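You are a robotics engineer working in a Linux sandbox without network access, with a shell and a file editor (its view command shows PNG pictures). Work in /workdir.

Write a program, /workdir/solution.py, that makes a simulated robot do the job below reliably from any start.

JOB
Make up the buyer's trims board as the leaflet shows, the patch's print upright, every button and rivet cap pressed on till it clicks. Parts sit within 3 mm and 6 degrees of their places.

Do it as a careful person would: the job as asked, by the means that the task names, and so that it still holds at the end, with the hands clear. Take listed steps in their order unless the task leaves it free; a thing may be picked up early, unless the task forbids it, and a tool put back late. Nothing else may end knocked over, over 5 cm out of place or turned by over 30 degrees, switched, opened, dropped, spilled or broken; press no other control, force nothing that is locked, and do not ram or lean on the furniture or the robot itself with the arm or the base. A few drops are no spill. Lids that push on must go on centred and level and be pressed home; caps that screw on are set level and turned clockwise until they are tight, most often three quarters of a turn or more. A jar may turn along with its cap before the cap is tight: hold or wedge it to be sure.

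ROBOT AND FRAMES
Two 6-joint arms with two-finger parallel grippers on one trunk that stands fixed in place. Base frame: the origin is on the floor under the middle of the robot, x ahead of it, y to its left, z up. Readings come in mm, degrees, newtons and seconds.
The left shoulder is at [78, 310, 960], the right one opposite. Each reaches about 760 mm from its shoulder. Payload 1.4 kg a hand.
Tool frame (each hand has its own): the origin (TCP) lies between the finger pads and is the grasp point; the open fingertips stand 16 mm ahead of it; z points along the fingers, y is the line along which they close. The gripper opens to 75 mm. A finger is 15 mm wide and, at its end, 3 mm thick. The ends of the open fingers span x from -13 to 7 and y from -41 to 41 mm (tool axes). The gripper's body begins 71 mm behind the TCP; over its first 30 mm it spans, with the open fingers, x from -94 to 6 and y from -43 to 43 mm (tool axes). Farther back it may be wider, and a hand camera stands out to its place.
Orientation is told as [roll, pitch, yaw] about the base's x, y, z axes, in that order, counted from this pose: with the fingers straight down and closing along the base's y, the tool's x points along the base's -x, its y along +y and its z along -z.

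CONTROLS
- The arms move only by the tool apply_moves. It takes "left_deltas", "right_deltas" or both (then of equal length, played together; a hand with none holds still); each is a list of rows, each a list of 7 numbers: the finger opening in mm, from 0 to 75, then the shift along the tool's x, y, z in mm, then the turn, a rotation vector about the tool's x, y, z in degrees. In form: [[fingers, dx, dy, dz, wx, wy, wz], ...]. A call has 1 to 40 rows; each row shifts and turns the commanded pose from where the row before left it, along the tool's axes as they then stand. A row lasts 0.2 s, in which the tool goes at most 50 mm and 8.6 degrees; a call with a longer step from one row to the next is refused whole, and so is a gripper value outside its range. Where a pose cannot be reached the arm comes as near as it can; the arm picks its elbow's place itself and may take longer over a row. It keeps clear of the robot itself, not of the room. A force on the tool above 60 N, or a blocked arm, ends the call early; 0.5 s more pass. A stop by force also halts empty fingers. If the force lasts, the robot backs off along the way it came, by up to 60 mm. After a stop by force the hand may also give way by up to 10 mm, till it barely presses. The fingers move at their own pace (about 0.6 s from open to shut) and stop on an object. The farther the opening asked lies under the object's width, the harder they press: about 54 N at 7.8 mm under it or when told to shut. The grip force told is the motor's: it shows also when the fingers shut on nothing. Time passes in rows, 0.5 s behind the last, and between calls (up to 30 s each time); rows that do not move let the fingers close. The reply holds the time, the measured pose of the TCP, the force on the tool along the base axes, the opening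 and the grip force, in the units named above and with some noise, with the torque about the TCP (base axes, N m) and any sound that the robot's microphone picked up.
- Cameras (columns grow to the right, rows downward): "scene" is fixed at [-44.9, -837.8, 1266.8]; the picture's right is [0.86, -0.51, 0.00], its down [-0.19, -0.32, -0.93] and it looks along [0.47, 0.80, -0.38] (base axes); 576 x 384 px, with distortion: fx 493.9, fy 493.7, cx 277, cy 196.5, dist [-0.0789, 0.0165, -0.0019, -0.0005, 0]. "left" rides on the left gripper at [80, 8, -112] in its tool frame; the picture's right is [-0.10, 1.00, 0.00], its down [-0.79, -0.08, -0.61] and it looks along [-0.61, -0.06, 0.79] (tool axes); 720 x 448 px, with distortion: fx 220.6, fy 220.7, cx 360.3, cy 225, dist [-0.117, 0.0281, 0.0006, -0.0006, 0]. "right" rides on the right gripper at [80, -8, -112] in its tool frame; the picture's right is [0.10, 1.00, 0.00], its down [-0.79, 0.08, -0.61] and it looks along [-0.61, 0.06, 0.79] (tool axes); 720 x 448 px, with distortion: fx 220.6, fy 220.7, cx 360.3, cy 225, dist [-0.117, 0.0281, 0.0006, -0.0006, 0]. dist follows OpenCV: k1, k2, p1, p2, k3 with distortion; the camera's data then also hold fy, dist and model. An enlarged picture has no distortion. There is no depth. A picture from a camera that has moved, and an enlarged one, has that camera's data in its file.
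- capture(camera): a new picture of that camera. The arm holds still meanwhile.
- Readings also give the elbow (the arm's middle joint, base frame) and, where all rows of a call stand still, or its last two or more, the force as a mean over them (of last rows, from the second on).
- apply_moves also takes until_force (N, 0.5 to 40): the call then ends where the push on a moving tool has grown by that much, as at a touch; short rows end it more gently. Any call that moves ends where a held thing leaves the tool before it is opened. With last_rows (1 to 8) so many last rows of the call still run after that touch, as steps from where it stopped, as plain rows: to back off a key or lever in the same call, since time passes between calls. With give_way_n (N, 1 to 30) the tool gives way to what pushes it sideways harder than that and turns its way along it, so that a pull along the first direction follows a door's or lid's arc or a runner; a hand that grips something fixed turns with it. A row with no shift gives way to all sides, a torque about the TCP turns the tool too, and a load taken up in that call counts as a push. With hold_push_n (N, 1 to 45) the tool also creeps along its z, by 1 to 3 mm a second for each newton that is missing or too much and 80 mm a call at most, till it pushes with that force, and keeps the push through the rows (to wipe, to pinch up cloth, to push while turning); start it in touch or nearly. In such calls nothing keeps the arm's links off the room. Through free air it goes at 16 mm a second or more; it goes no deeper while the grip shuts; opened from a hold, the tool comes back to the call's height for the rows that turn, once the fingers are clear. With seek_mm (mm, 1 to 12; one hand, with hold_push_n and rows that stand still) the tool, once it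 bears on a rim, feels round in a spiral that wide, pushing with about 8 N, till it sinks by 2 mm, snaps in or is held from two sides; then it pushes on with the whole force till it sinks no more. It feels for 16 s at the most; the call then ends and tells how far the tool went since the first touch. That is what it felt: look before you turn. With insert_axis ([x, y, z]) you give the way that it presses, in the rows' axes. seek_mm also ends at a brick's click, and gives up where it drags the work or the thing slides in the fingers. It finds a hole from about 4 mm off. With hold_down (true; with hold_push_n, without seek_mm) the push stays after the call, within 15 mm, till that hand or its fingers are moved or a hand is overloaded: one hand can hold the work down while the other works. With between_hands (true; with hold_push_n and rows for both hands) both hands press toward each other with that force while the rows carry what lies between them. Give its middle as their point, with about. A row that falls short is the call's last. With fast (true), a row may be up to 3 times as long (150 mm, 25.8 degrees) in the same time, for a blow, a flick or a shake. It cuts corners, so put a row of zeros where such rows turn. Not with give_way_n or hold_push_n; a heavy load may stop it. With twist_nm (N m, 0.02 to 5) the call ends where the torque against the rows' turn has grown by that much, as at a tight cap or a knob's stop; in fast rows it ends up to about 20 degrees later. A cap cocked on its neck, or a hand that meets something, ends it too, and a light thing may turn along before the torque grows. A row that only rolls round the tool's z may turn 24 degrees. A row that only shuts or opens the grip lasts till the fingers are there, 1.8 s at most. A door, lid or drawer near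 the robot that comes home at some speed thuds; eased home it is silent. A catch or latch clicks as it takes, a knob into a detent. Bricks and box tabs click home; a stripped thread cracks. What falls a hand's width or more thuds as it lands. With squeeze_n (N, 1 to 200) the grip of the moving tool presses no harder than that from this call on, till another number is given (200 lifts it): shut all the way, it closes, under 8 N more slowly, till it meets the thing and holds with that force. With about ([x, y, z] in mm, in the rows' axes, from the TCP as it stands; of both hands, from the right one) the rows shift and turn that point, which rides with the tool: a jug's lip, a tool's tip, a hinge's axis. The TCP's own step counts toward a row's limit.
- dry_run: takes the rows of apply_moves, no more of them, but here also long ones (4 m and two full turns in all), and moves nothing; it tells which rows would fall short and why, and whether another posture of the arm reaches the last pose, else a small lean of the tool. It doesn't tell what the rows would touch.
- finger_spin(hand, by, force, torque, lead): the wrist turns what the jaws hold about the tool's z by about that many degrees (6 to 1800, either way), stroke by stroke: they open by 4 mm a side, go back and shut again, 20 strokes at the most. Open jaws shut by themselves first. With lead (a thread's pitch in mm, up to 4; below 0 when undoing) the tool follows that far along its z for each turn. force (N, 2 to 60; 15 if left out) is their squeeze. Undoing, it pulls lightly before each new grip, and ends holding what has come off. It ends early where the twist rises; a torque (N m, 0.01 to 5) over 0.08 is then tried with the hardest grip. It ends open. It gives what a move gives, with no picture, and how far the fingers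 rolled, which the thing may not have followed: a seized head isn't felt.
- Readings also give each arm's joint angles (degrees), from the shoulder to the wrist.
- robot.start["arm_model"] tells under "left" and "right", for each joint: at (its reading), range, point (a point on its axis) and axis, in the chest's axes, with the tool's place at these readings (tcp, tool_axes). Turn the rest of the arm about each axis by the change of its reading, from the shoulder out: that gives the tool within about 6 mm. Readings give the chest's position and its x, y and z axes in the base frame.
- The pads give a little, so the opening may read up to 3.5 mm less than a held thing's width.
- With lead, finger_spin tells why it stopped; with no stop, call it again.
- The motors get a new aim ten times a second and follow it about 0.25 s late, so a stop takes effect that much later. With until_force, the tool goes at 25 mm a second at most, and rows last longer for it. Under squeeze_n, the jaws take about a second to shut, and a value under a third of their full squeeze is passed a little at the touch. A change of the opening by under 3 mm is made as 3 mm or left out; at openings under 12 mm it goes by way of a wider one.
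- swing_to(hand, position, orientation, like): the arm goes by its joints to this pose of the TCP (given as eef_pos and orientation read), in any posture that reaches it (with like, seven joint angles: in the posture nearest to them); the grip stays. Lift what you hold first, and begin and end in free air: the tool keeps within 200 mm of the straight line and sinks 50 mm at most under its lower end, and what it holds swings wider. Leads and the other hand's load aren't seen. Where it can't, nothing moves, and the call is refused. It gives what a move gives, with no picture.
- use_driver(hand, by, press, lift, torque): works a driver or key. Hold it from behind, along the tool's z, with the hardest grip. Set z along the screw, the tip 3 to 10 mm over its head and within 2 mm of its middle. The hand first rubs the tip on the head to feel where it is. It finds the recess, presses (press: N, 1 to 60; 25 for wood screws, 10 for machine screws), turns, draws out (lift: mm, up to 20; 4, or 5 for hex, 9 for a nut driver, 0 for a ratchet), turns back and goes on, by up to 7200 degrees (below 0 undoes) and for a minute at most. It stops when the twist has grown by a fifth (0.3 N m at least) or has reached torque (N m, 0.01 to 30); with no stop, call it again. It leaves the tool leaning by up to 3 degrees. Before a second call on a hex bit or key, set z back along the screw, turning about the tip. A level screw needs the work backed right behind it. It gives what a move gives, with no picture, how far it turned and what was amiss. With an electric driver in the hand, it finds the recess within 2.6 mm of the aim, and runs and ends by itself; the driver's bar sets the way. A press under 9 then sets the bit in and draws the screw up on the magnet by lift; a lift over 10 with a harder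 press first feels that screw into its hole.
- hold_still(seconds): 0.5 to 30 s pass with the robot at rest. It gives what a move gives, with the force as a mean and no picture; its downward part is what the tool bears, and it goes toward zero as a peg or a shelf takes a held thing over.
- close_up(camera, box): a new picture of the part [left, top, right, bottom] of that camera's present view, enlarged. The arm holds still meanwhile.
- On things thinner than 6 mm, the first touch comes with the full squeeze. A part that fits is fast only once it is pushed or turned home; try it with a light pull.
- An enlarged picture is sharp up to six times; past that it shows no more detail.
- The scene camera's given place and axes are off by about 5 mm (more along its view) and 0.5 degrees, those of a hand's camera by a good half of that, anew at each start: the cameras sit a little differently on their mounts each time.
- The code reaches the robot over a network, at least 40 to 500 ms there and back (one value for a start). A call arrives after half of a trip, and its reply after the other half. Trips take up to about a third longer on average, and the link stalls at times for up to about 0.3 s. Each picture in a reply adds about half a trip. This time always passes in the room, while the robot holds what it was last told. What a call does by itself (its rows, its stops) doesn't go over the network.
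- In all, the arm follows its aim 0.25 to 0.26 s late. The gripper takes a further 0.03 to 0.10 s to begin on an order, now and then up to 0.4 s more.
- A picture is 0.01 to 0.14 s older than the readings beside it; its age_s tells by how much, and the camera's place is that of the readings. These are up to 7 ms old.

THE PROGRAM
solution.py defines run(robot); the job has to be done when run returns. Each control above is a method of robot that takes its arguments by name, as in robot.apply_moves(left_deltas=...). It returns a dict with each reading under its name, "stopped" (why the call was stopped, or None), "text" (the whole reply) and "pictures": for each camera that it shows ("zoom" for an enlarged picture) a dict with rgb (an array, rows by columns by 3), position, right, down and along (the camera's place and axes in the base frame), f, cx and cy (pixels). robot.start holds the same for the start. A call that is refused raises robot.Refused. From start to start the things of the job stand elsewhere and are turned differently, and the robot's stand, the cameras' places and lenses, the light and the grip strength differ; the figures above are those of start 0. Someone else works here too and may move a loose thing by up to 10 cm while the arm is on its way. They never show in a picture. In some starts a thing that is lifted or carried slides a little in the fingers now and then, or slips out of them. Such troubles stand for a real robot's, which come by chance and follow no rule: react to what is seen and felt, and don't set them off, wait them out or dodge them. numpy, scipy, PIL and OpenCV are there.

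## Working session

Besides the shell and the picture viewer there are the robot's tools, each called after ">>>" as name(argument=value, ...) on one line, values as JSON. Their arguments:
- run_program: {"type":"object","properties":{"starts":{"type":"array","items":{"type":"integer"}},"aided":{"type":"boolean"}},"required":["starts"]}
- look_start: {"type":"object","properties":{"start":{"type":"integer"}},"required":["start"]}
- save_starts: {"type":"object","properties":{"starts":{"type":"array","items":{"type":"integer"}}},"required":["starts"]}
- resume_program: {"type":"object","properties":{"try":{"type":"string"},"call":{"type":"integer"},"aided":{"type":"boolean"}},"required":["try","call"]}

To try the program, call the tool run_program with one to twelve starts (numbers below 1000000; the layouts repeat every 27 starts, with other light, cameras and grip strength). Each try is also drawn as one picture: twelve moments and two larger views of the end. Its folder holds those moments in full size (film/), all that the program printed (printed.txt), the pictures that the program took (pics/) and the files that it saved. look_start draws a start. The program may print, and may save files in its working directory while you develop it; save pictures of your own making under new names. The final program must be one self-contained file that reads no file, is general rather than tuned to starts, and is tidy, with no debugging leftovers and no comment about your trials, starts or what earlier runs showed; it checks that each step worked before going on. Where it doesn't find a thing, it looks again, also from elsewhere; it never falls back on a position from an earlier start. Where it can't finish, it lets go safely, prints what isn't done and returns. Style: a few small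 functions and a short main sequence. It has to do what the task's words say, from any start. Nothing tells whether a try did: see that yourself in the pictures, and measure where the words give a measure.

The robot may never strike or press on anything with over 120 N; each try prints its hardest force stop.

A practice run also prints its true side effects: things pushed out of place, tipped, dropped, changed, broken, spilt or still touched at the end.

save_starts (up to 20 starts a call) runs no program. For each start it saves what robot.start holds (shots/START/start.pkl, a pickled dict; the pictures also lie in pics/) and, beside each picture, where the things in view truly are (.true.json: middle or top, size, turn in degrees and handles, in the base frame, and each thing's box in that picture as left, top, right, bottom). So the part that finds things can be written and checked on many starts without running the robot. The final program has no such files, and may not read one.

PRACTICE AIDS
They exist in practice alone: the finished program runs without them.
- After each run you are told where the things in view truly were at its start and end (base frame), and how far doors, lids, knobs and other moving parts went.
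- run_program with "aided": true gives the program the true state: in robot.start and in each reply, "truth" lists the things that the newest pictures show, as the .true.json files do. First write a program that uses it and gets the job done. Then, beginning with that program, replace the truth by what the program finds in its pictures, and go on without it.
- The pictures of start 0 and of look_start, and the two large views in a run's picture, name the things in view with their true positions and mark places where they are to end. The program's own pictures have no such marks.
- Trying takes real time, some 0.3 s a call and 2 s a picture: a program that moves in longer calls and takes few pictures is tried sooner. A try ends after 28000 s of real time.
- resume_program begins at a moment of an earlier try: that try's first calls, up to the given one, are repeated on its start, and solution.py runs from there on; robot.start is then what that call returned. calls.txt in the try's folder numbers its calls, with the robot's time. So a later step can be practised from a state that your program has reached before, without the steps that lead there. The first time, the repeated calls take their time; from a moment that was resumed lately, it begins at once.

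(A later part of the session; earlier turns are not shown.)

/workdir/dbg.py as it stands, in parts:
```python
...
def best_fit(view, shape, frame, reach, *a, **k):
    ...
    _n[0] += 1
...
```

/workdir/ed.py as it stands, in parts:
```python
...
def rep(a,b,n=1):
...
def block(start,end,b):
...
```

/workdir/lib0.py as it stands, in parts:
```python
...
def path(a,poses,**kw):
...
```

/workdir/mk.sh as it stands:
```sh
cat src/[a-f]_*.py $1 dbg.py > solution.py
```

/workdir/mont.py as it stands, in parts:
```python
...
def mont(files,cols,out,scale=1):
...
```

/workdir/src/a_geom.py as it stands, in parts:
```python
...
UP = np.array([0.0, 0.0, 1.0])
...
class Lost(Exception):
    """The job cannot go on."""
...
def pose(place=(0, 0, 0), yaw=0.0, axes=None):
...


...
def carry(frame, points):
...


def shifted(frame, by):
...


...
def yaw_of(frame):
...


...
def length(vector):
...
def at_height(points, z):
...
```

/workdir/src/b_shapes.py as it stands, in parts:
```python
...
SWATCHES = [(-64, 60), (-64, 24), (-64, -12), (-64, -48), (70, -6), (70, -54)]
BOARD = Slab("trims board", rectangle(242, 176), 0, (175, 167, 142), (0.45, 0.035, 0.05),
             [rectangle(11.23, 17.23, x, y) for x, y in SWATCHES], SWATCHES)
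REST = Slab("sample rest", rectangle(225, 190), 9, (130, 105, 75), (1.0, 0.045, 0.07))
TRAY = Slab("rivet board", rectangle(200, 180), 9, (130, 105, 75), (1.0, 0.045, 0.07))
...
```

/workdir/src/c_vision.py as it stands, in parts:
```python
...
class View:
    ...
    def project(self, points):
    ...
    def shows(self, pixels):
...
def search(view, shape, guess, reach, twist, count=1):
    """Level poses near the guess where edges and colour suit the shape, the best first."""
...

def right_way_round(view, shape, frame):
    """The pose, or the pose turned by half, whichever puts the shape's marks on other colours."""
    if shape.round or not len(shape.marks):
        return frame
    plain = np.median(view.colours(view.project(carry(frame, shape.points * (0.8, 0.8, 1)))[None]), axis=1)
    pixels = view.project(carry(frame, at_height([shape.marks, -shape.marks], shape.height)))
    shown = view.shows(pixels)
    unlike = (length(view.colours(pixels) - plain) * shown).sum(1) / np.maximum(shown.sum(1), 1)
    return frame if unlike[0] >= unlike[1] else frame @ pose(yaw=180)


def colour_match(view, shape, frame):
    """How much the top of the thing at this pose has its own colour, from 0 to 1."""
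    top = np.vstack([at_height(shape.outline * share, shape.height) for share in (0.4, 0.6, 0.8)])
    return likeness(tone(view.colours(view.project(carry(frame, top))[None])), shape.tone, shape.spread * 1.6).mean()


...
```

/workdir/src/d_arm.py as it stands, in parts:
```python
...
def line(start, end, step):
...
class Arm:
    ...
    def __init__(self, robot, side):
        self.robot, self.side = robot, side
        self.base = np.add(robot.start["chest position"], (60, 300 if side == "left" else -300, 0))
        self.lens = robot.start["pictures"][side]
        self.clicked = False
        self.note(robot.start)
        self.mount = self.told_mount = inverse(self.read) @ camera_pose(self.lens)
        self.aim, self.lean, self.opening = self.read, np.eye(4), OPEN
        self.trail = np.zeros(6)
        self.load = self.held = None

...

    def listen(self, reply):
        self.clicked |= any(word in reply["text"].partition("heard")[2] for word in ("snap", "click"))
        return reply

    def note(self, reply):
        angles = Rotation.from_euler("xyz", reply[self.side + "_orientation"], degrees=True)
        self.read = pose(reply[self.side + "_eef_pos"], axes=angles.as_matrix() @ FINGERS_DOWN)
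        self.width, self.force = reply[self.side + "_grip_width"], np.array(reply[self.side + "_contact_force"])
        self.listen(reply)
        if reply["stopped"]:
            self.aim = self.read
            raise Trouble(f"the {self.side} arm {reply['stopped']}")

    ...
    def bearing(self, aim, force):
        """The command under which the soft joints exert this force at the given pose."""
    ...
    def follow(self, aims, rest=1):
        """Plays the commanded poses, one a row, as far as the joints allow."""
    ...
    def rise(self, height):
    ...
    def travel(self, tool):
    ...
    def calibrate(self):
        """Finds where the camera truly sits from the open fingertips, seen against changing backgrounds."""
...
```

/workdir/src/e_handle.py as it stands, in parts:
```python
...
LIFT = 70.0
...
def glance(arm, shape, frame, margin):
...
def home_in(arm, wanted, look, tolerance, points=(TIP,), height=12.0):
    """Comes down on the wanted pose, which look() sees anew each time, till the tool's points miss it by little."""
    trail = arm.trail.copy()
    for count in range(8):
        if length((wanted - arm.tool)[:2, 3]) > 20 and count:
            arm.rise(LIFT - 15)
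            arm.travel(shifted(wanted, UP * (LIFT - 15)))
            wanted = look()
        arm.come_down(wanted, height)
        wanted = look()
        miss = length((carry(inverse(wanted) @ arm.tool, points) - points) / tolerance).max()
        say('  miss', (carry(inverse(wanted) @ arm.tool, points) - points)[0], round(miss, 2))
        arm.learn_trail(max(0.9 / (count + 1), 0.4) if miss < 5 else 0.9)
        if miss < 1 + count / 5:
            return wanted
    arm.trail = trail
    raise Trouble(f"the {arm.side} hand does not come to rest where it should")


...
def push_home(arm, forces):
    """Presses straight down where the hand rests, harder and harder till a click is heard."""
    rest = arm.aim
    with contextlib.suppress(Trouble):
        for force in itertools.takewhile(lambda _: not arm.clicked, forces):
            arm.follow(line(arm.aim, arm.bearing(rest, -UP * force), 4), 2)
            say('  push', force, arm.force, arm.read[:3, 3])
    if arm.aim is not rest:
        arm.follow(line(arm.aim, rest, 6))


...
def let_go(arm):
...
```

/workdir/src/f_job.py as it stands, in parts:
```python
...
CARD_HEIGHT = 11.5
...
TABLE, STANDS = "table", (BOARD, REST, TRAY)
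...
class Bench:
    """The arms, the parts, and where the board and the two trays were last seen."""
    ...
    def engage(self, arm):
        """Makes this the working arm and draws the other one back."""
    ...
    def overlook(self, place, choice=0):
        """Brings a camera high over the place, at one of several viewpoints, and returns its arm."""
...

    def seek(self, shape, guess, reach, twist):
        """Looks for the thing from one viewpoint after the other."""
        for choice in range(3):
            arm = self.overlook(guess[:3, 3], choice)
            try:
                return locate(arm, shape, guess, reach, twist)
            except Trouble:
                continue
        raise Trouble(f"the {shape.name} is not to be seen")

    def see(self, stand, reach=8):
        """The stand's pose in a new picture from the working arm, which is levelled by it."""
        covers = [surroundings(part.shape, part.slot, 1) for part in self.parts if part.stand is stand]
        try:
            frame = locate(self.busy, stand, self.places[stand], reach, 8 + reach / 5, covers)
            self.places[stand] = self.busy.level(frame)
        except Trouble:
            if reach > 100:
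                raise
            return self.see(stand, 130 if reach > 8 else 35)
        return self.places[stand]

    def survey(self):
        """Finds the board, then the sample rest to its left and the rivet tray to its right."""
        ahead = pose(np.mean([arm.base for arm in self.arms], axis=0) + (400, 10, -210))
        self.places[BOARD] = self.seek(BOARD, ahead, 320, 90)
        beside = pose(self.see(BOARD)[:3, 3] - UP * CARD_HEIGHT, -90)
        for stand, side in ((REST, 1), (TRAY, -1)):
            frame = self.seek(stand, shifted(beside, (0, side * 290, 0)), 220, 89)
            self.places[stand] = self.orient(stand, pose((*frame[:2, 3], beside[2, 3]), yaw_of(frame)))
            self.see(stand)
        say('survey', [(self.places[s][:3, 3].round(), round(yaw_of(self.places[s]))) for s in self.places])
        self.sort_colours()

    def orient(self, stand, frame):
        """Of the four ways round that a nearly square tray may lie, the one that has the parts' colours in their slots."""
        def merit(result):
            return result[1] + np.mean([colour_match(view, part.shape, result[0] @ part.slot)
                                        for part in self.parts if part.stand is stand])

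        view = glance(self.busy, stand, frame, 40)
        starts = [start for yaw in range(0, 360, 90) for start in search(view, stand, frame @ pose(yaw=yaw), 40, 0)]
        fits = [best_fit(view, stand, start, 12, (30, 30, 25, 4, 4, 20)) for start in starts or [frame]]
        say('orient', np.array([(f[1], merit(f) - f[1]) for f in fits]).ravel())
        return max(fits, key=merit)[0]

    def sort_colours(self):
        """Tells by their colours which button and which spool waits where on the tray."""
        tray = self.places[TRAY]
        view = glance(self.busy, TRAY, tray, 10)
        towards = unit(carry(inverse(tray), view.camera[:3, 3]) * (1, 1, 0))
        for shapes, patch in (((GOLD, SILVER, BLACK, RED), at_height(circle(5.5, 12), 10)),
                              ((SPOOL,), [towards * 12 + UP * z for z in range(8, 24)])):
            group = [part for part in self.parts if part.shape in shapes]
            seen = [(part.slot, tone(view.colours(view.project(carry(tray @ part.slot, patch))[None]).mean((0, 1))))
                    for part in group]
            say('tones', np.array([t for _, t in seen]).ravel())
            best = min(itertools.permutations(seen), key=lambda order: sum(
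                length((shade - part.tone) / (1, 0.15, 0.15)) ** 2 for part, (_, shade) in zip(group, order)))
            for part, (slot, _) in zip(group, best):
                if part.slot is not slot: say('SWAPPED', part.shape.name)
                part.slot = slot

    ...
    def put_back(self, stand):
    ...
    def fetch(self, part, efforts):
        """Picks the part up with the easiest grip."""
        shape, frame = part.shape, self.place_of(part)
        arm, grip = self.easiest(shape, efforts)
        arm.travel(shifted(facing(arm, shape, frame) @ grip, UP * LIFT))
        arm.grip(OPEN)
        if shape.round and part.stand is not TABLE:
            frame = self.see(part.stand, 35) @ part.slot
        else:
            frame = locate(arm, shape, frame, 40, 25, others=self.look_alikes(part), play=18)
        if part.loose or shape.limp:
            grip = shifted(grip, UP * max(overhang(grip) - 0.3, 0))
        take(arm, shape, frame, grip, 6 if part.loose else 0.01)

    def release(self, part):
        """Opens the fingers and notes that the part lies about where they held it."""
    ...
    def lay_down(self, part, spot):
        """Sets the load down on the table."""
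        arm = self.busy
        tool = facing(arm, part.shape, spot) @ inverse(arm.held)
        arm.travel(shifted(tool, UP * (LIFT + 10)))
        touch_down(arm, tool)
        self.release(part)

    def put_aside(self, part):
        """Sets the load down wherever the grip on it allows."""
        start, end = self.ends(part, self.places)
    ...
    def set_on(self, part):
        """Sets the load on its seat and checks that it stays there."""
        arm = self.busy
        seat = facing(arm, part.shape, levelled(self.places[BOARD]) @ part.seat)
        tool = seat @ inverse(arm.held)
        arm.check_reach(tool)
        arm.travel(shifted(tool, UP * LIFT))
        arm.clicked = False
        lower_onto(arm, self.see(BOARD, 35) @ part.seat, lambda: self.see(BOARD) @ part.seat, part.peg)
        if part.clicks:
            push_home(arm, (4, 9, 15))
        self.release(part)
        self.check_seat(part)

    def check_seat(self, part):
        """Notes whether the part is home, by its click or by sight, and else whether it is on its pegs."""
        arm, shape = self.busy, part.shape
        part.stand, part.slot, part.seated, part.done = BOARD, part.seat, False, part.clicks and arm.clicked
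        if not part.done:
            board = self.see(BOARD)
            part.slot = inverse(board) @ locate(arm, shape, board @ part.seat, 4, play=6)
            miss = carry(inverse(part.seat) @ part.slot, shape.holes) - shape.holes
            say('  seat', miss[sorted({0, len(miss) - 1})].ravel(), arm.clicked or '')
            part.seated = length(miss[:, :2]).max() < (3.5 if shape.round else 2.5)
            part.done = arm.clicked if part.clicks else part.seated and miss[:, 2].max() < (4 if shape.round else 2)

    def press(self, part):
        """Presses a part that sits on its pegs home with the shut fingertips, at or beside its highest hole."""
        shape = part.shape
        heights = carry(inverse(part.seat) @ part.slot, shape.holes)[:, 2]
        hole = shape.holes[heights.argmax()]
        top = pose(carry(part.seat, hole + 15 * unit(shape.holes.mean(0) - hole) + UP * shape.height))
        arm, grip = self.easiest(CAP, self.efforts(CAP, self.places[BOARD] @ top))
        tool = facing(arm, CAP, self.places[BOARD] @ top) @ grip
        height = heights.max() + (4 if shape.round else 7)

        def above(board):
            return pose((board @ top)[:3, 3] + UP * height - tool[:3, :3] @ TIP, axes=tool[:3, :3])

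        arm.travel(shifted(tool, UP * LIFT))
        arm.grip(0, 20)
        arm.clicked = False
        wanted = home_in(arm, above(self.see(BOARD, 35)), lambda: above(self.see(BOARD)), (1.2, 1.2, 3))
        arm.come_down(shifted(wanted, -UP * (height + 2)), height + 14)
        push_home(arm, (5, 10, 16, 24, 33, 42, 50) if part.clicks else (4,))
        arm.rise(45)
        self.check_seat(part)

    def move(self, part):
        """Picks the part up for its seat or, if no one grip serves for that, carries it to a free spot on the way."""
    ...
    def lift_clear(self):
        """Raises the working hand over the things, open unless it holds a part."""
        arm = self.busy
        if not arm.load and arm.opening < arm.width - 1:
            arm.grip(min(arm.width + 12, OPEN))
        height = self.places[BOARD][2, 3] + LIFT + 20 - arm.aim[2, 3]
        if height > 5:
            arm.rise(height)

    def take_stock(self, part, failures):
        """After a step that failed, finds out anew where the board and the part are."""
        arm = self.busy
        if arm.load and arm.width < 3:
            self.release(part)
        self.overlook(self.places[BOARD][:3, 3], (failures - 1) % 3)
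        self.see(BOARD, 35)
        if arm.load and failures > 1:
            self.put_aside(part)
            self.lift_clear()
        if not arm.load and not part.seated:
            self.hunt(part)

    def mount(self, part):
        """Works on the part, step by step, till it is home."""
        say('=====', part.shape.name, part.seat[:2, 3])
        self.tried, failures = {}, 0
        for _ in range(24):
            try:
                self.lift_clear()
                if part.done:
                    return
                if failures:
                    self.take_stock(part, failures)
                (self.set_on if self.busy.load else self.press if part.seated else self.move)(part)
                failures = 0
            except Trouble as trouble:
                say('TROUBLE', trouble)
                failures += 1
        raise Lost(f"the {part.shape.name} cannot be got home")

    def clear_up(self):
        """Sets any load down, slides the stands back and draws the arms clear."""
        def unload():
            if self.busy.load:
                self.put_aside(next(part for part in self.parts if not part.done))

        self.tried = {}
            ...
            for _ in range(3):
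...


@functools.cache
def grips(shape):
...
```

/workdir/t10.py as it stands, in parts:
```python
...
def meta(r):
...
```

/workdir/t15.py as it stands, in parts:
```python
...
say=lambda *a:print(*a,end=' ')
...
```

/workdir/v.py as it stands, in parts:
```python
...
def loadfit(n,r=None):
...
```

View /tmp/a.png

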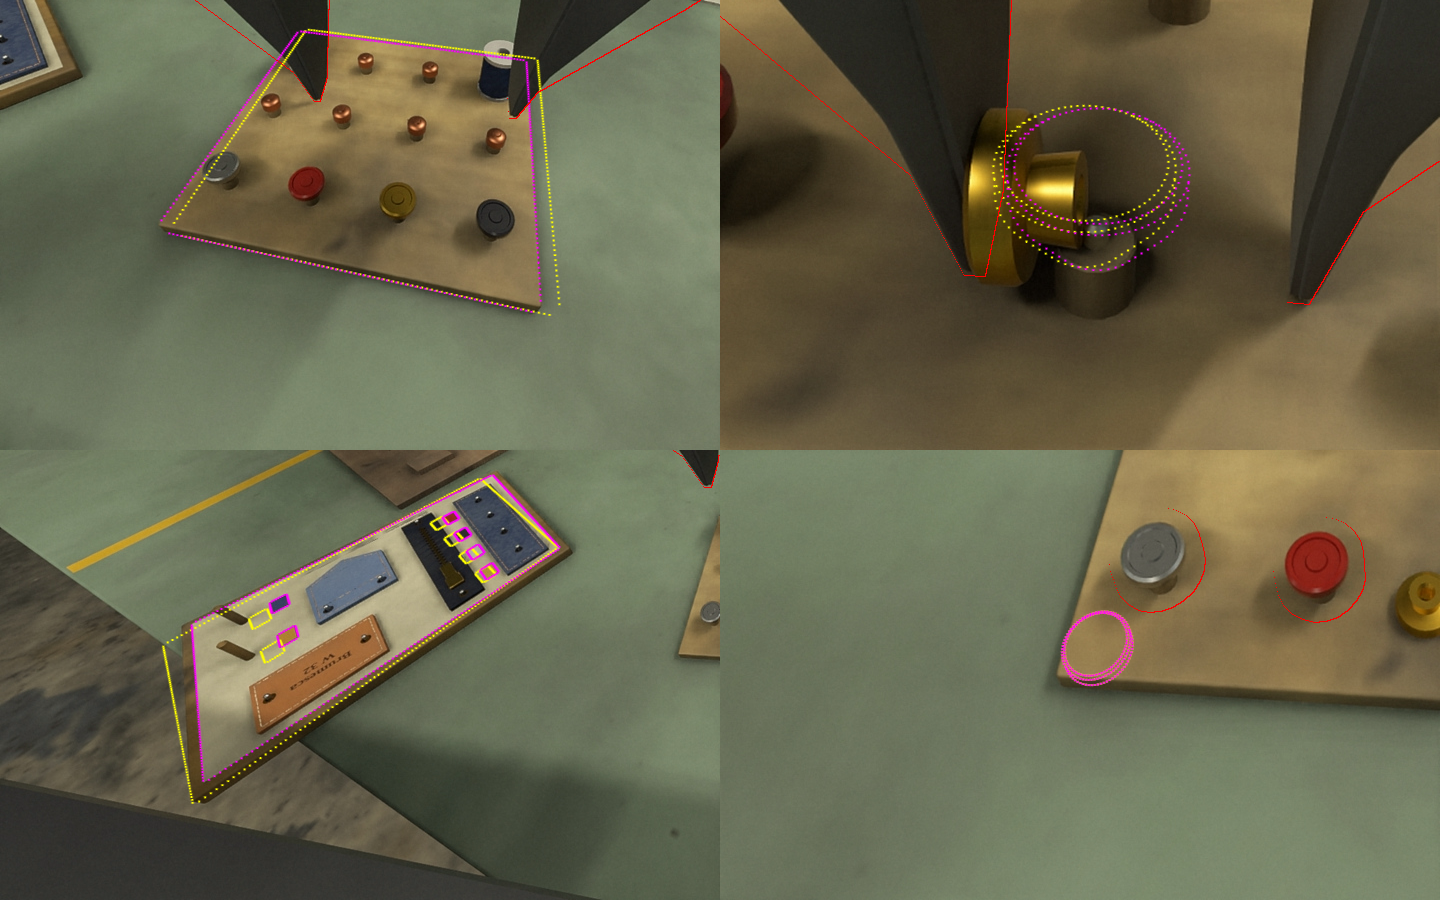

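```bash
cd /workdir && cp -r src src_ctx5 && python3 - <<'E'
from ed import *
block('    def listen(self, reply):','    def note(self, reply):','''    def listen(self, reply):
        """Counts the snaps that were heard to take, less those that popped open again."""
        heard = reply["text"].partition("heard")[2].partition("\\n")[0]
        change = heard.count("snap") + heard.count("click") - heard.count("pop")
        if change:
            self.clicks, self.clicked = self.clicks + change, change > 0
        return reply

''')
rep('''        self.clicked = False
        self.note(robot.start)''','''        self.clicks, self.clicked = 0, False
        self.note(robot.start)''')
rep('''        arm.follow(line(arm.aim, rest, 6))''','''        arm.follow(line(arm.aim, arm.bearing(rest, -UP * 3 * arm.clicked), 6))''')
rep('''    for count in range(8):
        if length((wanted''','''    for count, leniency in enumerate((1, 1.2, 1.4, 1.6, 2, 2.5, 3.2, 3.6)):
        if length((wanted''')
rep('if miss < 1 + count / 5:','if miss < leniency:')
rep('6 if part.loose else 0.01)','6 if part.loose else 0.35)')
E
cat ed.py; grep -n "def note" -B3 -A3 src/d_arm.py
```

```text
import glob
def rep(a,b,n=1):
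    hits=[f for f in sorted(glob.glob('/workdir/src/*.py')) if a in open(f).read()]
    assert len(hits)==1,(hits,a)
    s=open(hits[0]).read();assert s.count(a)==n,(s.count(a),a)
    open(hits[0],'w').write(s.replace(a,b))
def block(start,end,b):
    hits=[f for f in sorted(glob.glob('/workdir/src/*.py')) if start in open(f).read()]
    assert len(hits)==1,(hits,start)
    s=open(hits[0]).read();assert s.count(start)==1;i=s.index(start);j=s.index(end,i+1) if end else len(s)
    open(hits[0],'w').write(s[:i]+b+s[j:])
55-            self.clicks, self.clicked = self.clicks + change, change > 0
56-        return reply
57-
58:    def note(self, reply):
59-        angles = Rotation.from_euler("xyz", reply[self.side + "_orientation"], degrees=True)
60-        self.read = pose(reply[self.side + "_eef_pos"], axes=angles.as_matrix() @ FINGERS_DOWN)
61-        self.width, self.force = reply[self.side + "_grip_width"], np.array(reply[self.side + "_contact_force"])
```

```bash
cd /workdir && cat > fin.py <<'E'
from t10 import *
out=[]
for r in sorted(sum([glob.glob(f'/workdir/runs/{a}*') for a in sys.argv[1:]],[])):
    r=os.path.basename(r);m=meta(r)
    last=max([x[0] for x in m if x[1]=='spool'],default=0)
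    c=[x for x in m if x[1]=='trims board' and x[4]>.7 and x[0]>=last-1]
    if not c: continue
    x=max(c,key=lambda x:(lambda e:e[2]/length(e)+min(e[2],260)/200)(x[6][:3,3]-x[3][:3,3]))
    d=loadfit(x[0],r);v=d['views'][0]
    g=np.stack(np.meshgrid(np.arange(-130,130,.58),np.arange(100,-100,-.58)),-1)
    im=cv2.remap(v.im,np.float32(v.project(carry(d['T'],at_height(g,4)))),None,cv2.INTER_CUBIC)
    cv2.putText(im,r,(3,14),0,.5,(255,0,255),1);out.append(im[:,:,::-1])
mont(out,4,'/tmp/a.png')
E
python3 fin.py 038
```

```text
(no output)
```

View /tmp/a.png

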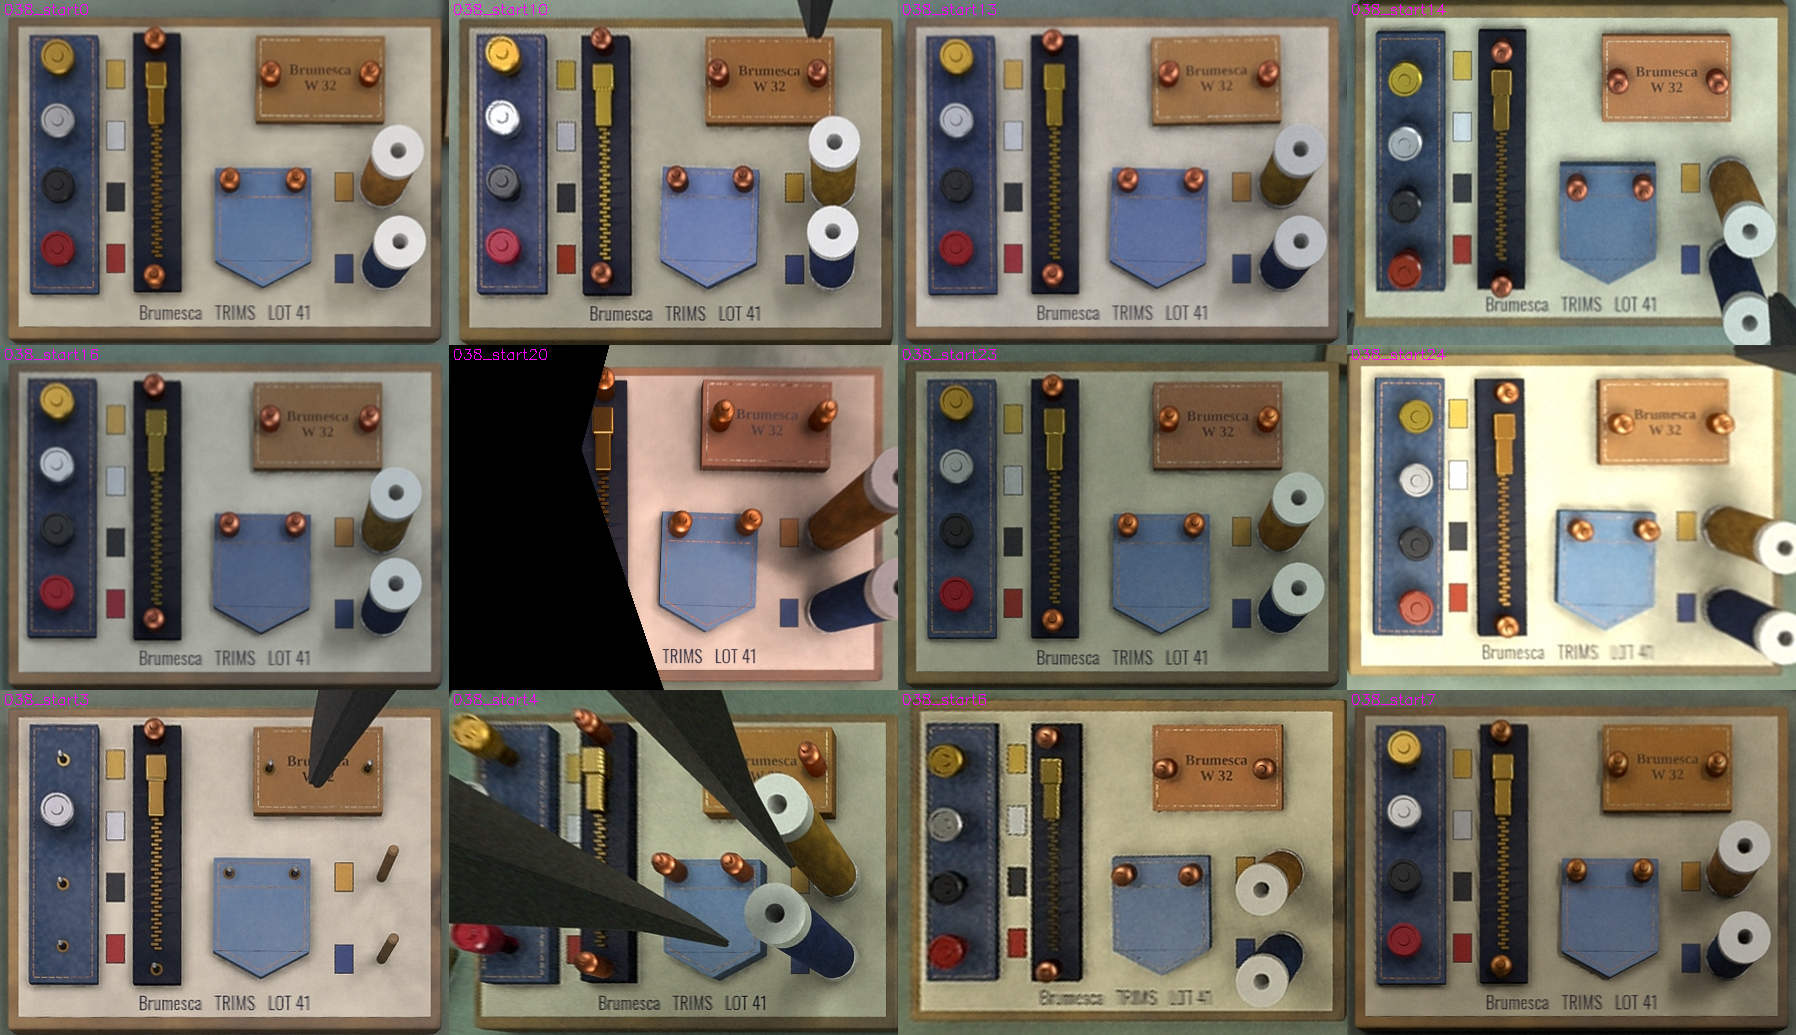

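```bash
cd /workdir && ls; ls runs/00*/ runs/01[0-2]*/ | head -80; grep -l -i leaf runs/*/solution.py | head -3
```

```text
b.py
dbg.py
dev.py
ed.py
fin.py
kin.py
lg.sh
lib0.py
log.txt
main0.py
main1.py
main2.py
mainD.py
mainP.py
mainQ.py
mainS.py
mk.sh
mont.py
pics
pk.py
plan0.py
plan1.py
r2.py
reach.py
runs
rv.py
shots
sm.py
solution.py
src
src_ctx3
src_ctx4
src_ctx5
st.py
start0
t1.py
t10.py
t11.py
t12.py
t13.py
t14.py
t15.py
t16.py
t17.py
t2.py
t3.py
t4.py
t5.py
t6.py
t7.py
t8.py
t9.py
tab.py
trk.py
v.py
vv.py
w.py
z.py
runs/002_start1/:
pics

runs/004_start4/:
calls.txt
film.png
printed.txt
solution.py

runs/005_start0/:
calls.txt
film.png
printed.txt
solution.py

runs/006_start0/:
calls.txt
film.png
printed.txt
solution.py

runs/007_start4/:
calls.txt
film.png
printed.txt
solution.py

runs/008_start19/:
calls.txt
film.png
printed.txt
solution.py

runs/009_start19/:
calls.txt
film.png
printed.txt
solution.py

runs/010_start19/:
calls.txt
film.png
printed.txt
solution.py

runs/011_start7/:
calls.txt
film.png
printed.txt
solution.py

runs/012_start27/:
calls.txt
film.png
printed.txt
solution.py

runs/012_start30/:
calls.txt
film.png
printed.txt
solution.py
runs/028_start14/solution.py
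runs/028_start23/solution.py
runs/028_start3/solution.py
```

```bash
cd /workdir && python3 - <<'E'
from ed import *
block('    def seek(self, shape, guess, reach, twist):','    def see(self, stand','')
block('    def survey(self):','    def sort_colours','''    def survey(self):
        """Finds the board, then the sample rest to its left and the rivet tray to its right."""
        self.seek(BOARD, pose(np.mean([arm.base for arm in self.arms], axis=0) + (400, 10, -210)), 320)
        beside = self.places[BOARD][:3, 3] - UP * CARD_HEIGHT
        for stand, side in ((REST, 1), (TRAY, -1)):
            self.seek(stand, pose(beside + (0, side * 290, 0)), 220)
        say('survey', [(self.places[s][:3, 3].round(), round(yaw_of(self.places[s]))) for s in self.places])
        self.sort_colours()

    def seek(self, stand, guess, reach):
        """Looks for the stand from one viewpoint after the other, each time more widely."""
        for choice in range(3):
            view = glance(self.overlook(guess[:3, 3], choice), stand, guess, reach + 80 * choice)
            for rough in search(view, stand, guess, reach + 80 * choice, 90, 5):
                merit, self.places[stand] = self.orient(stand, rough)
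                if merit > 1.35:
                    return self.see(stand)
        raise Lost(f"the {stand.name} is not to be seen")

    def orient(self, stand, rough):
        """Of the four ways round that the stand may lie, the one where edges and colours suit best, with its merit."""
        def colours(frame):
            if stand is BOARD:
                return mark_contrast(view, stand, frame)
            return np.mean([colour_match(view, part.shape, frame @ part.slot) for part in self.parts if part.stand is stand])

        view = glance(self.busy, stand, rough, 40)
        fits = [best_fit(view, stand, start, 12, (30, 30, 25, 4, 4, 20))
                for yaw in range(0, 360, 90) for start in search(view, stand, rough @ pose(yaw=yaw), 40, 8)]
        say('orient', np.array([(f[1], colours(f[0])) for f in fits]).ravel())
        return max([(quality + colours(frame), frame) for frame, quality in fits], key=lambda result: result[0], default=(0, rough))

''')
block('def right_way_round(','def colour_match','''def mark_contrast(view, shape, frame):
    """How much the marks of the thing at this pose stand out from its plain top, from 0 to 1."""
    plain = np.median(view.colours(view.project(carry(frame, shape.points * (0.8, 0.8, 1)))[None]), axis=1)
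    pixels = view.project(carry(frame, at_height([shape.marks], shape.height)))
    shown = view.shows(pixels)
    return np.tanh(3 * (length(view.colours(pixels) - plain) * shown).sum() / max(shown.sum(), 1) / length(plain[0] + 1))


def right_way_round(view, shape, frame):
    """The pose, or the pose turned by half, whichever puts the shape's marks on other colours."""
    if shape.round or not len(shape.marks):
        return frame
    return max(frame, frame @ pose(yaw=180), key=lambda way: mark_contrast(view, shape, way))


''')
rep('''        arm.travel(shifted(tool, UP * LIFT))
        arm.clicked = False
        lower_onto''','''        arm.travel(shifted(tool, UP * LIFT))
        lower_onto''')
E
cat t15.py; ls runs/038_start3/pics | head
```

```text
from t10 import *
import plan0
exec(''.join(open(f).read() for f in sorted(glob.glob('src/[d-f]_*.py'))))
say=lambda *a:print(*a,end=' ')
for r in sorted(glob.glob('runs/03[57]_*')):
    r=r[5:]
    try: ds=[loadfit(n,r) for n in range(1,10)]
    except Exception: continue
    for st in (REST,TRAY):
        d=[d for d in ds if d['name']==st.name and d['q']>.6]
        if not d: continue
        d=d[0];b=Bench(plan0.R);glance=lambda *a:d['views'][0]
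        f=b.orient(st,pose((*d['T'][:2,3],d['T0'][2,3]),yaw_of(d['T'])));print(r,st.name[:5],round(yaw_of(f)))
000_left.json
000_left.png
000_right.json
000_right.png
000_scene.json
000_scene.png
003_zoom.json
003_zoom.png
004_zoom.json
004_zoom.png
```

```bash
cd /workdir && ls runs/028_start14 runs/028_start14/pics runs/002_start1/pics pics; tail -30 runs/028_start14/solution.py; df -h /workdir | tail -1; du -sh runs; head -60 runs/038_start3/calls.txt | cut -c1-140 | tail -30; cat runs/038_start3/pics/003_zoom.json; ls runs/038_start3/pics | wc -l
```

```text
pics:

runs/002_start1/pics:
000_left.png
000_scene.png

runs/028_start14:
calls.txt
film
film.png
log.txt
pics
printed.txt
solution.py

runs/028_start14/pics:
000_left.json
000_left.png
000_right.json
000_right.png
000_scene.json
000_scene.png
003_zoom.json
003_zoom.png
004_zoom.json
004_zoom.png
007_zoom.json
007_zoom.png
009_zoom.json
009_zoom.png
012_zoom.json
012_zoom.png
013_zoom.json
013_zoom.png
019_zoom.json
019_zoom.png
020_zoom.json
020_zoom.png
023_zoom.json
023_zoom.png
024_zoom.json
024_zoom.png
028_zoom.json
028_zoom.png
029_zoom.json
029_zoom.png
035_zoom.json
035_zoom.png
036_zoom.json
036_zoom.png
def say(*a): print(f"[{_n[0]}/{_n[1]}]", *a, file=_log, flush=True)
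def _dump(name, **k): _pk.dump(k, open(f"{name}{_n[0]:04d}.pkl", "wb"))
_fit = fit
def fit(views, shape, frame, reach, *a, **k):
    T, q = _fit(views, shape, frame, reach, *a, **k)
    _n[0] += 1
    _dump("fit", views=[dict(png=cv2.imencode('.jpg', v.raw, [1, 97, cv2.IMWRITE_JPEG_SAMPLING_FACTOR, cv2.IMWRITE_JPEG_SAMPLING_FACTOR_444])[1], f=v.focal, c=v.middle, camera=v.camera, free=cv2.imencode('.png', np.uint8(v.free))[1]) for v in views],
          name=shape.name, held=shape is POCKET.when_held, T0=frame, T=T, q=q, reach=reach, a=a)
    return T, q
_vi = View.__init__
def _init(self, picture, camera):
    _vi(self, picture, camera); self.raw = picture["rgb"]
View.__init__ = _init
_KNOWN = ("time_s", "_eef_pos", "_orientation", "_contact_force", "_mean force", "_ft_torque", "_grip_width", "_grip_force", "_joint angles", "_elbow", "joints allow", "chest", "stops so far")
_T = _co.Counter()
class _Robot:
    def __init__(self, r): self.r, self.start, self.Refused = r, r.start, r.Refused
    def __getattr__(self, name):
        def call(**k):
            t = _tm.time(); _n[1] += 1
            reply = getattr(self.r, name)(**k); _T[name] += _tm.time() - t; _T['n_' + name] += 1
            odd = [x for x in reply.get("text", "").split("\n") if x.strip() and not any(k in x.split(":")[0] for k in _KNOWN)]
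            if odd and (name == "apply_moves" or "heard" in reply["text"] or reply.get("stopped")): say("TEXT", name, " | ".join(odd)[:300])
            return reply
        return call
_run = run
def run(robot):
    t = _tm.time()
    try: _run(_Robot(robot))
    finally: say("TIME", round(_tm.time() - t), {k: round(v) for k, v in _T.items()})
/dev/vda        252G   12G   70G  14% /
9.6G	runs
31 19.2 s swing_to
32 20.0 s apply_moves
33 20.2 s close_up
34 20.4 s close_up
35 21.8 s swing_to
36 22.6 s apply_moves
37 24.5 s swing_to
38 25.3 s apply_moves
39 25.5 s close_up
40 26.1 s close_up
41 26.8 s close_up
42 28.1 s swing_to
43 29.0 s apply_moves
44 29.1 s close_up
45 29.7 s close_up
46 30.0 s close_up
47 30.9 s close_up
48 32.7 s swing_to
49 33.5 s apply_moves
50 34.7 s swing_to
51 35.5 s apply_moves
52 35.6 s close_up
53 36.2 s close_up
54 36.7 s close_up
55 37.2 s close_up
56 37.7 s close_up
57 38.1 s close_up
58 38.6 s close_up
59 40.5 s swing_to
60 41.3 s apply_moves
{"position": [209.5, 309.3, 1087.0], "right": [0.0944, 0.9956, 0.0031], "down": [0.7624, -0.0742, 0.6429], "along": [0.6403, -0.0583, -0.766], "f": 1268.1, "cx": 715.4, "cy": 363.7, "age_s": 0.052}2024
```

```bash
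cd /workdir && python3 - <<'E'
from ed import *
rep('''        push_home(arm, (5, 10, 16, 24, 33, 42, 50) if part.clicks else (4,))
        arm.rise(45)
        self.check_seat(part)
''','''        push_home(arm, (5, 10, 16, 24, 33, 42, 49, 55) if part.clicks else (4,))
        arm.rise(45)
''')
rep('''            part.done = arm.clicked if part.clicks else part.seated and miss[:, 2].max() < (4 if shape.round else 2)
''','''            part.done = arm.clicked if part.clicks else part.seated and miss[:, 2].max() < (4 if shape.round else 2)
        arm.clicked = False
''')
rep('''        if not arm.load and arm.opening < arm.width - 1:''','''        if arm.load and arm.clicked:
            let_go(arm)
        if not arm.load and arm.opening < arm.width - 1:''')
rep('''open unless it holds a part."""''','''open unless it holds a loose part."""''')
rep('''                self.lift_clear()
                if part.done:
                    return
                if failures:
                    self.take_stock(part, failures)
                (self.set_on if self.busy.load else self.press if part.seated else self.move)(part)
''','''                self.lift_clear()
                if self.busy.clicked:
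                    self.check_seat(part)
                if part.done:
                    return
                if failures:
                    self.take_stock(part, failures)
                self.next_step(part)
''')
rep('''    def mount(self, part):''','''    def next_step(self, part):
        if self.busy.load:
            self.set_on(part)
        elif part.seated:
            self.press(part)
        else:
            return self.move(part)
        self.check_seat(part)

    def mount(self, part):''')
rep('''        self.release(part)
        self.check_seat(part)

    def check_seat''','''        self.release(part)

    def check_seat''')
rep('''"""Sets the load on its seat and checks that it stays there."""''','''"""Sets the load on its seat."""''')
block('    def clear_up(self):','@functools.cache','''    def clicks_missing(self):
        return sum(part.clicks and part.done for part in self.parts) > sum(arm.clicks for arm in self.arms)

    def press_popped(self):
        """If a snap was heard to pop open later on, presses the parts once more till it clicks again."""
        for part in sorted(self.parts, key=lambda part: length(part.seat[:2, 3])):
            if part.clicks and part.done and self.clicks_missing():
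                say('===== again', part.shape.name)
                with contextlib.suppress(Trouble):
                    self.press(part)
                self.lift_clear()

    def clear_up(self):
        """Sets any load down, slides the stands back and draws the arms clear."""
        def unload():
            if self.busy.load:
                self.put_aside(next(part for part in self.parts if not part.done))

        self.tried = {}
        for step in (unload, self.press_popped, lambda: self.put_back(REST), lambda: self.put_back(BOARD),
                     self.press_popped, lambda: self.engage(None)):
            for _ in range(3):
                with contextlib.suppress(Trouble):
                    self.lift_clear()
                    step()
                    break


''')
E
cat > mainS.py <<'E'


def run(robot):
    bench = Bench(robot)
    for arm in bench.arms:
        bench.engage(arm).calibrate()
    bench.survey()
    print([(bench.places[s][:3, 3].round().tolist(), round(yaw_of(bench.places[s]))) for s in STANDS])
E
sh mk.sh mainS.py; python3 -c "import solution"; python3 tab.py | head -40
```

```text
== 0 [275.4, 443.9, 1001.1] [305.6, -544.0, 959.4]
   button fl [490, 488, 761] -70; fly buttonx4; pocket sa [504, 335, 761] -70; rivet capx5; spoolx2; trims boa [541, 96, 761] -95; waistband [590, 366, 761] -70; zip sampl [512, 427, 763] -70
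== 1 [320.9, 94.9, 969.5] [338.5, -203.8, 968.7]
   button fl [538, 478, 767] -84; fly buttonx4; pocket sa [511, 325, 767] -84; rivet boa [524, -170, 758] -79; rivet capx4; spoolx2; trims boa [448, 88, 767] 161; waistband [605, 335, 767] -84; zip sampl [545, 413, 769] -84
== 2 [312.0, 114.0, 960.4] [254.3, -473.0, 958.7]
   button fl [403, 507, 758] -80; fly buttonx4; leaflet [705, 195, 871] -87; pocket sa [388, 352, 758] -80; rivet boa [543, -175, 749] -76; sample re [418, 423, 747] -80; spoolx2; trims boa [414, 114, 758] 163; waistband [481, 370, 758] -80; zip sampl [415, 443, 760] -80
== 3 [390.7, 412.4, 945.8] [326.7, -314.5, 1007.0]
   button fl [549, 328, 750] -85; fly buttonx4; pocket sa [521, 176, 750] -85; rivet capx5; spoolx2; trims boa [590, -61, 750] -93; waistband [613, 184, 750] -85; zip sampl [555, 263, 752] -85
== 4 [367.5, 287.2, 959.7] [286.7, -424.3, 995.7]
   button fl [367, 599, 762] -110; fly buttonx4; pocket sa [280, 473, 762] -110; rivet capx5; spoolx2; trims boa [438, 222, 762] -87; waistband [365, 441, 762] -110; zip sampl [345, 538, 764] -110
== 5 [266.3, 65.4, 964.4] [238.8, -493.4, 962.7]
   button fl [394, 443, 767] -65; fly buttonx4; pocket sa [421, 291, 767] -65; sample re [430, 366, 756] -65; spoolx2; trims boa [501, 56, 767] -78; waistband [505, 330, 767] -65; zip sampl [422, 384, 769] -65
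== 6 [263.8, 73.8, 990.8] [309.4, -243.6, 962.1]
   button fl [581, 398, 760] -113; fly buttonx4; pocket sa [484, 277, 760] -113; rivet boa [395, -229, 751] -87; rivet capx4; spoolx2; trims boa [520, 43, 760] 147; waistband [571, 240, 760] -113; zip sampl [555, 338, 762] -113
== 7 [266.2, 67.1, 971.1] [282.9, -177.7, 998.4]
   button fl [561, 466, 753] -84; fly buttonx4; pocket sa [535, 314, 753] -84; rivet boa [509, -178, 744] -115; spoolx2; trims boa [531, 94, 753] -95; waistband [629, 324, 753] -84; zip sampl [568, 402, 755] -84
== 8 [266.7, 455.7, 996.0] [259.5, -468.6, 997.0]
   button fl [561, 480, 763] -100; fly buttonx4; pocket sa [494, 341, 763] -100; rivet capx1; sample re [546, 397, 753] -100; seat bush [570, 636, 758] -94; spoolx2; trims boa [431, 125, 763] 167; waistband [587, 325, 763] -100; zip sampl [550, 416, 765] -100
== 9 [273.2, 18.9, 952.9] [294.7, -261.2, 991.5]
   button fl [540, 347, 750] -91; fly buttonx4; pocket sa [496, 199, 750] -91; rivet capx5; spoolx2; trims boa [352, -28, 750] 79; waistband [589, 197, 750] -91; zip sampl [539, 282, 752] -91
== 10 [272.2, 32.7, 961.0] [332.5, -357.6, 959.6]
   button fl [630, 327, 763] -108; fly buttonx4; pocket sa [543, 199, 763] -108; rivet boa [466, -324, 754] -116; rivet capx2; sample re [603, 246, 752] -108; spoolx2; trims boa [544, -25, 763] -105; waistband [633, 169, 763] -108; zip sampl [610, 265, 765] -108
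== 11 [324.0, 87.1, 962.8] [337.5, -200.7, 962.3]
   button fl [531, 466, 760] -65; fly buttonx4; pocket sa [558, 314, 760] -65; rivet capx5; spoolx2; trims boa [451, 104, 760] -176; waistband [640, 352, 760] -65; zip sampl [558, 407, 762] -65
== 12 [274.2, 7.1, 963.0] [332.3, -387.4, 962.0]
   button fl [668, 257, 765] -134; fly buttonx4; pocket sa [536, 177, 764] -134; rivet capx5; spoolx2; trims boa [562, -124, 765] -97; waistband [600, 114, 765] -134; zip sampl [622, 210, 767] -134
== 13 [308.8, 124.2, 959.8] [337.1, -203.9, 959.4]
   button fl [542, 484, 762] -127; fly buttonx4; pocket sa [422, 390, 762] -127; rivet boa [501, -194, 753] -112; rivet capx1; sample re [491, 417, 752] -127; spoolx2; trims boa [502, 105, 762] -87; waistband [493, 335, 762] -127; zip sampl [503, 433, 764] -127
== 14 [273.4, 18.2, 969.9] [274.5, -283.7, 968.8]
   button fl [646, 337, 767] -103; fly buttonx4; pocket sa [570, 202, 767] -103; rivet boa [512, -318, 758] -75; spoolx2; trims boa [543, -37, 767] 89; waistband [663, 180, 767] -103; zip sampl [631, 274, 769] -103
== 15 [320.4, 97.4, 965.1] [340.2, -196.4, 965.3]
   button fl [628, 423, 763] -111; fly buttonx4; pocket sa [537, 298, 763] -111; rivet boa [426, -161, 754] -110; rivet capx4; spoolx2; trims boa [425, 101, 763] 164; waistband [624, 266, 763] -111; zip sampl [605, 363, 765] -111
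== 16 [323.0, 77.6, 953.5] [354.0, -253.0, 953.0]
   button fl [587, 426, 751] -95; fly buttonx4; pocket sa [532, 280, 751] -95; rivet boa [553, -259, 742] -126; sample re [580, 341, 740] -95; spoolx2; trims boa [450, 56, 751] -88; waistband [627, 273, 751] -95; zip sampl [582, 361, 753] -95
== 17 [305.6, 132.3, 958.0] [264.8, -460.4, 956.2]
   button fl [476, 515, 755] -86; fly buttonx4; leaflet [732, 170, 869] -96; pocket sa [445, 363, 755] -86; rivet boa [448, -124, 746] -69; rivet capx2; sample re [482, 430, 745] -86; spoolx2; trims boa [440, 125, 755] 175; waistband [538, 370, 755] -86; zip sampl [481, 450, 757] -86
== 18 [254.6, 95.6, 1016.5] [302.1, -139.4, 960.8]
   button fl [527, 528, 758] -106; fly buttonx4; pocket sa [447, 396, 758] -106; rivet boa [476, -127, 749] -105; spoolx2; trims boa [427, 149, 758] 13; waistband [537, 371, 758] -106; zip sampl [510, 466, 760] -106
== 19 [281.1, 435.6, 964.1] [288.7, -165.8, 1017.1]
   button fl [474, 463, 764] -90; fly buttonx4; pocket sa [432, 313, 763] -90; rivet capx5; spoolx2; trims boa [346, 136, 764] 170; waistband [527, 314, 764] -90; zip sampl [474, 398, 766] -90
```

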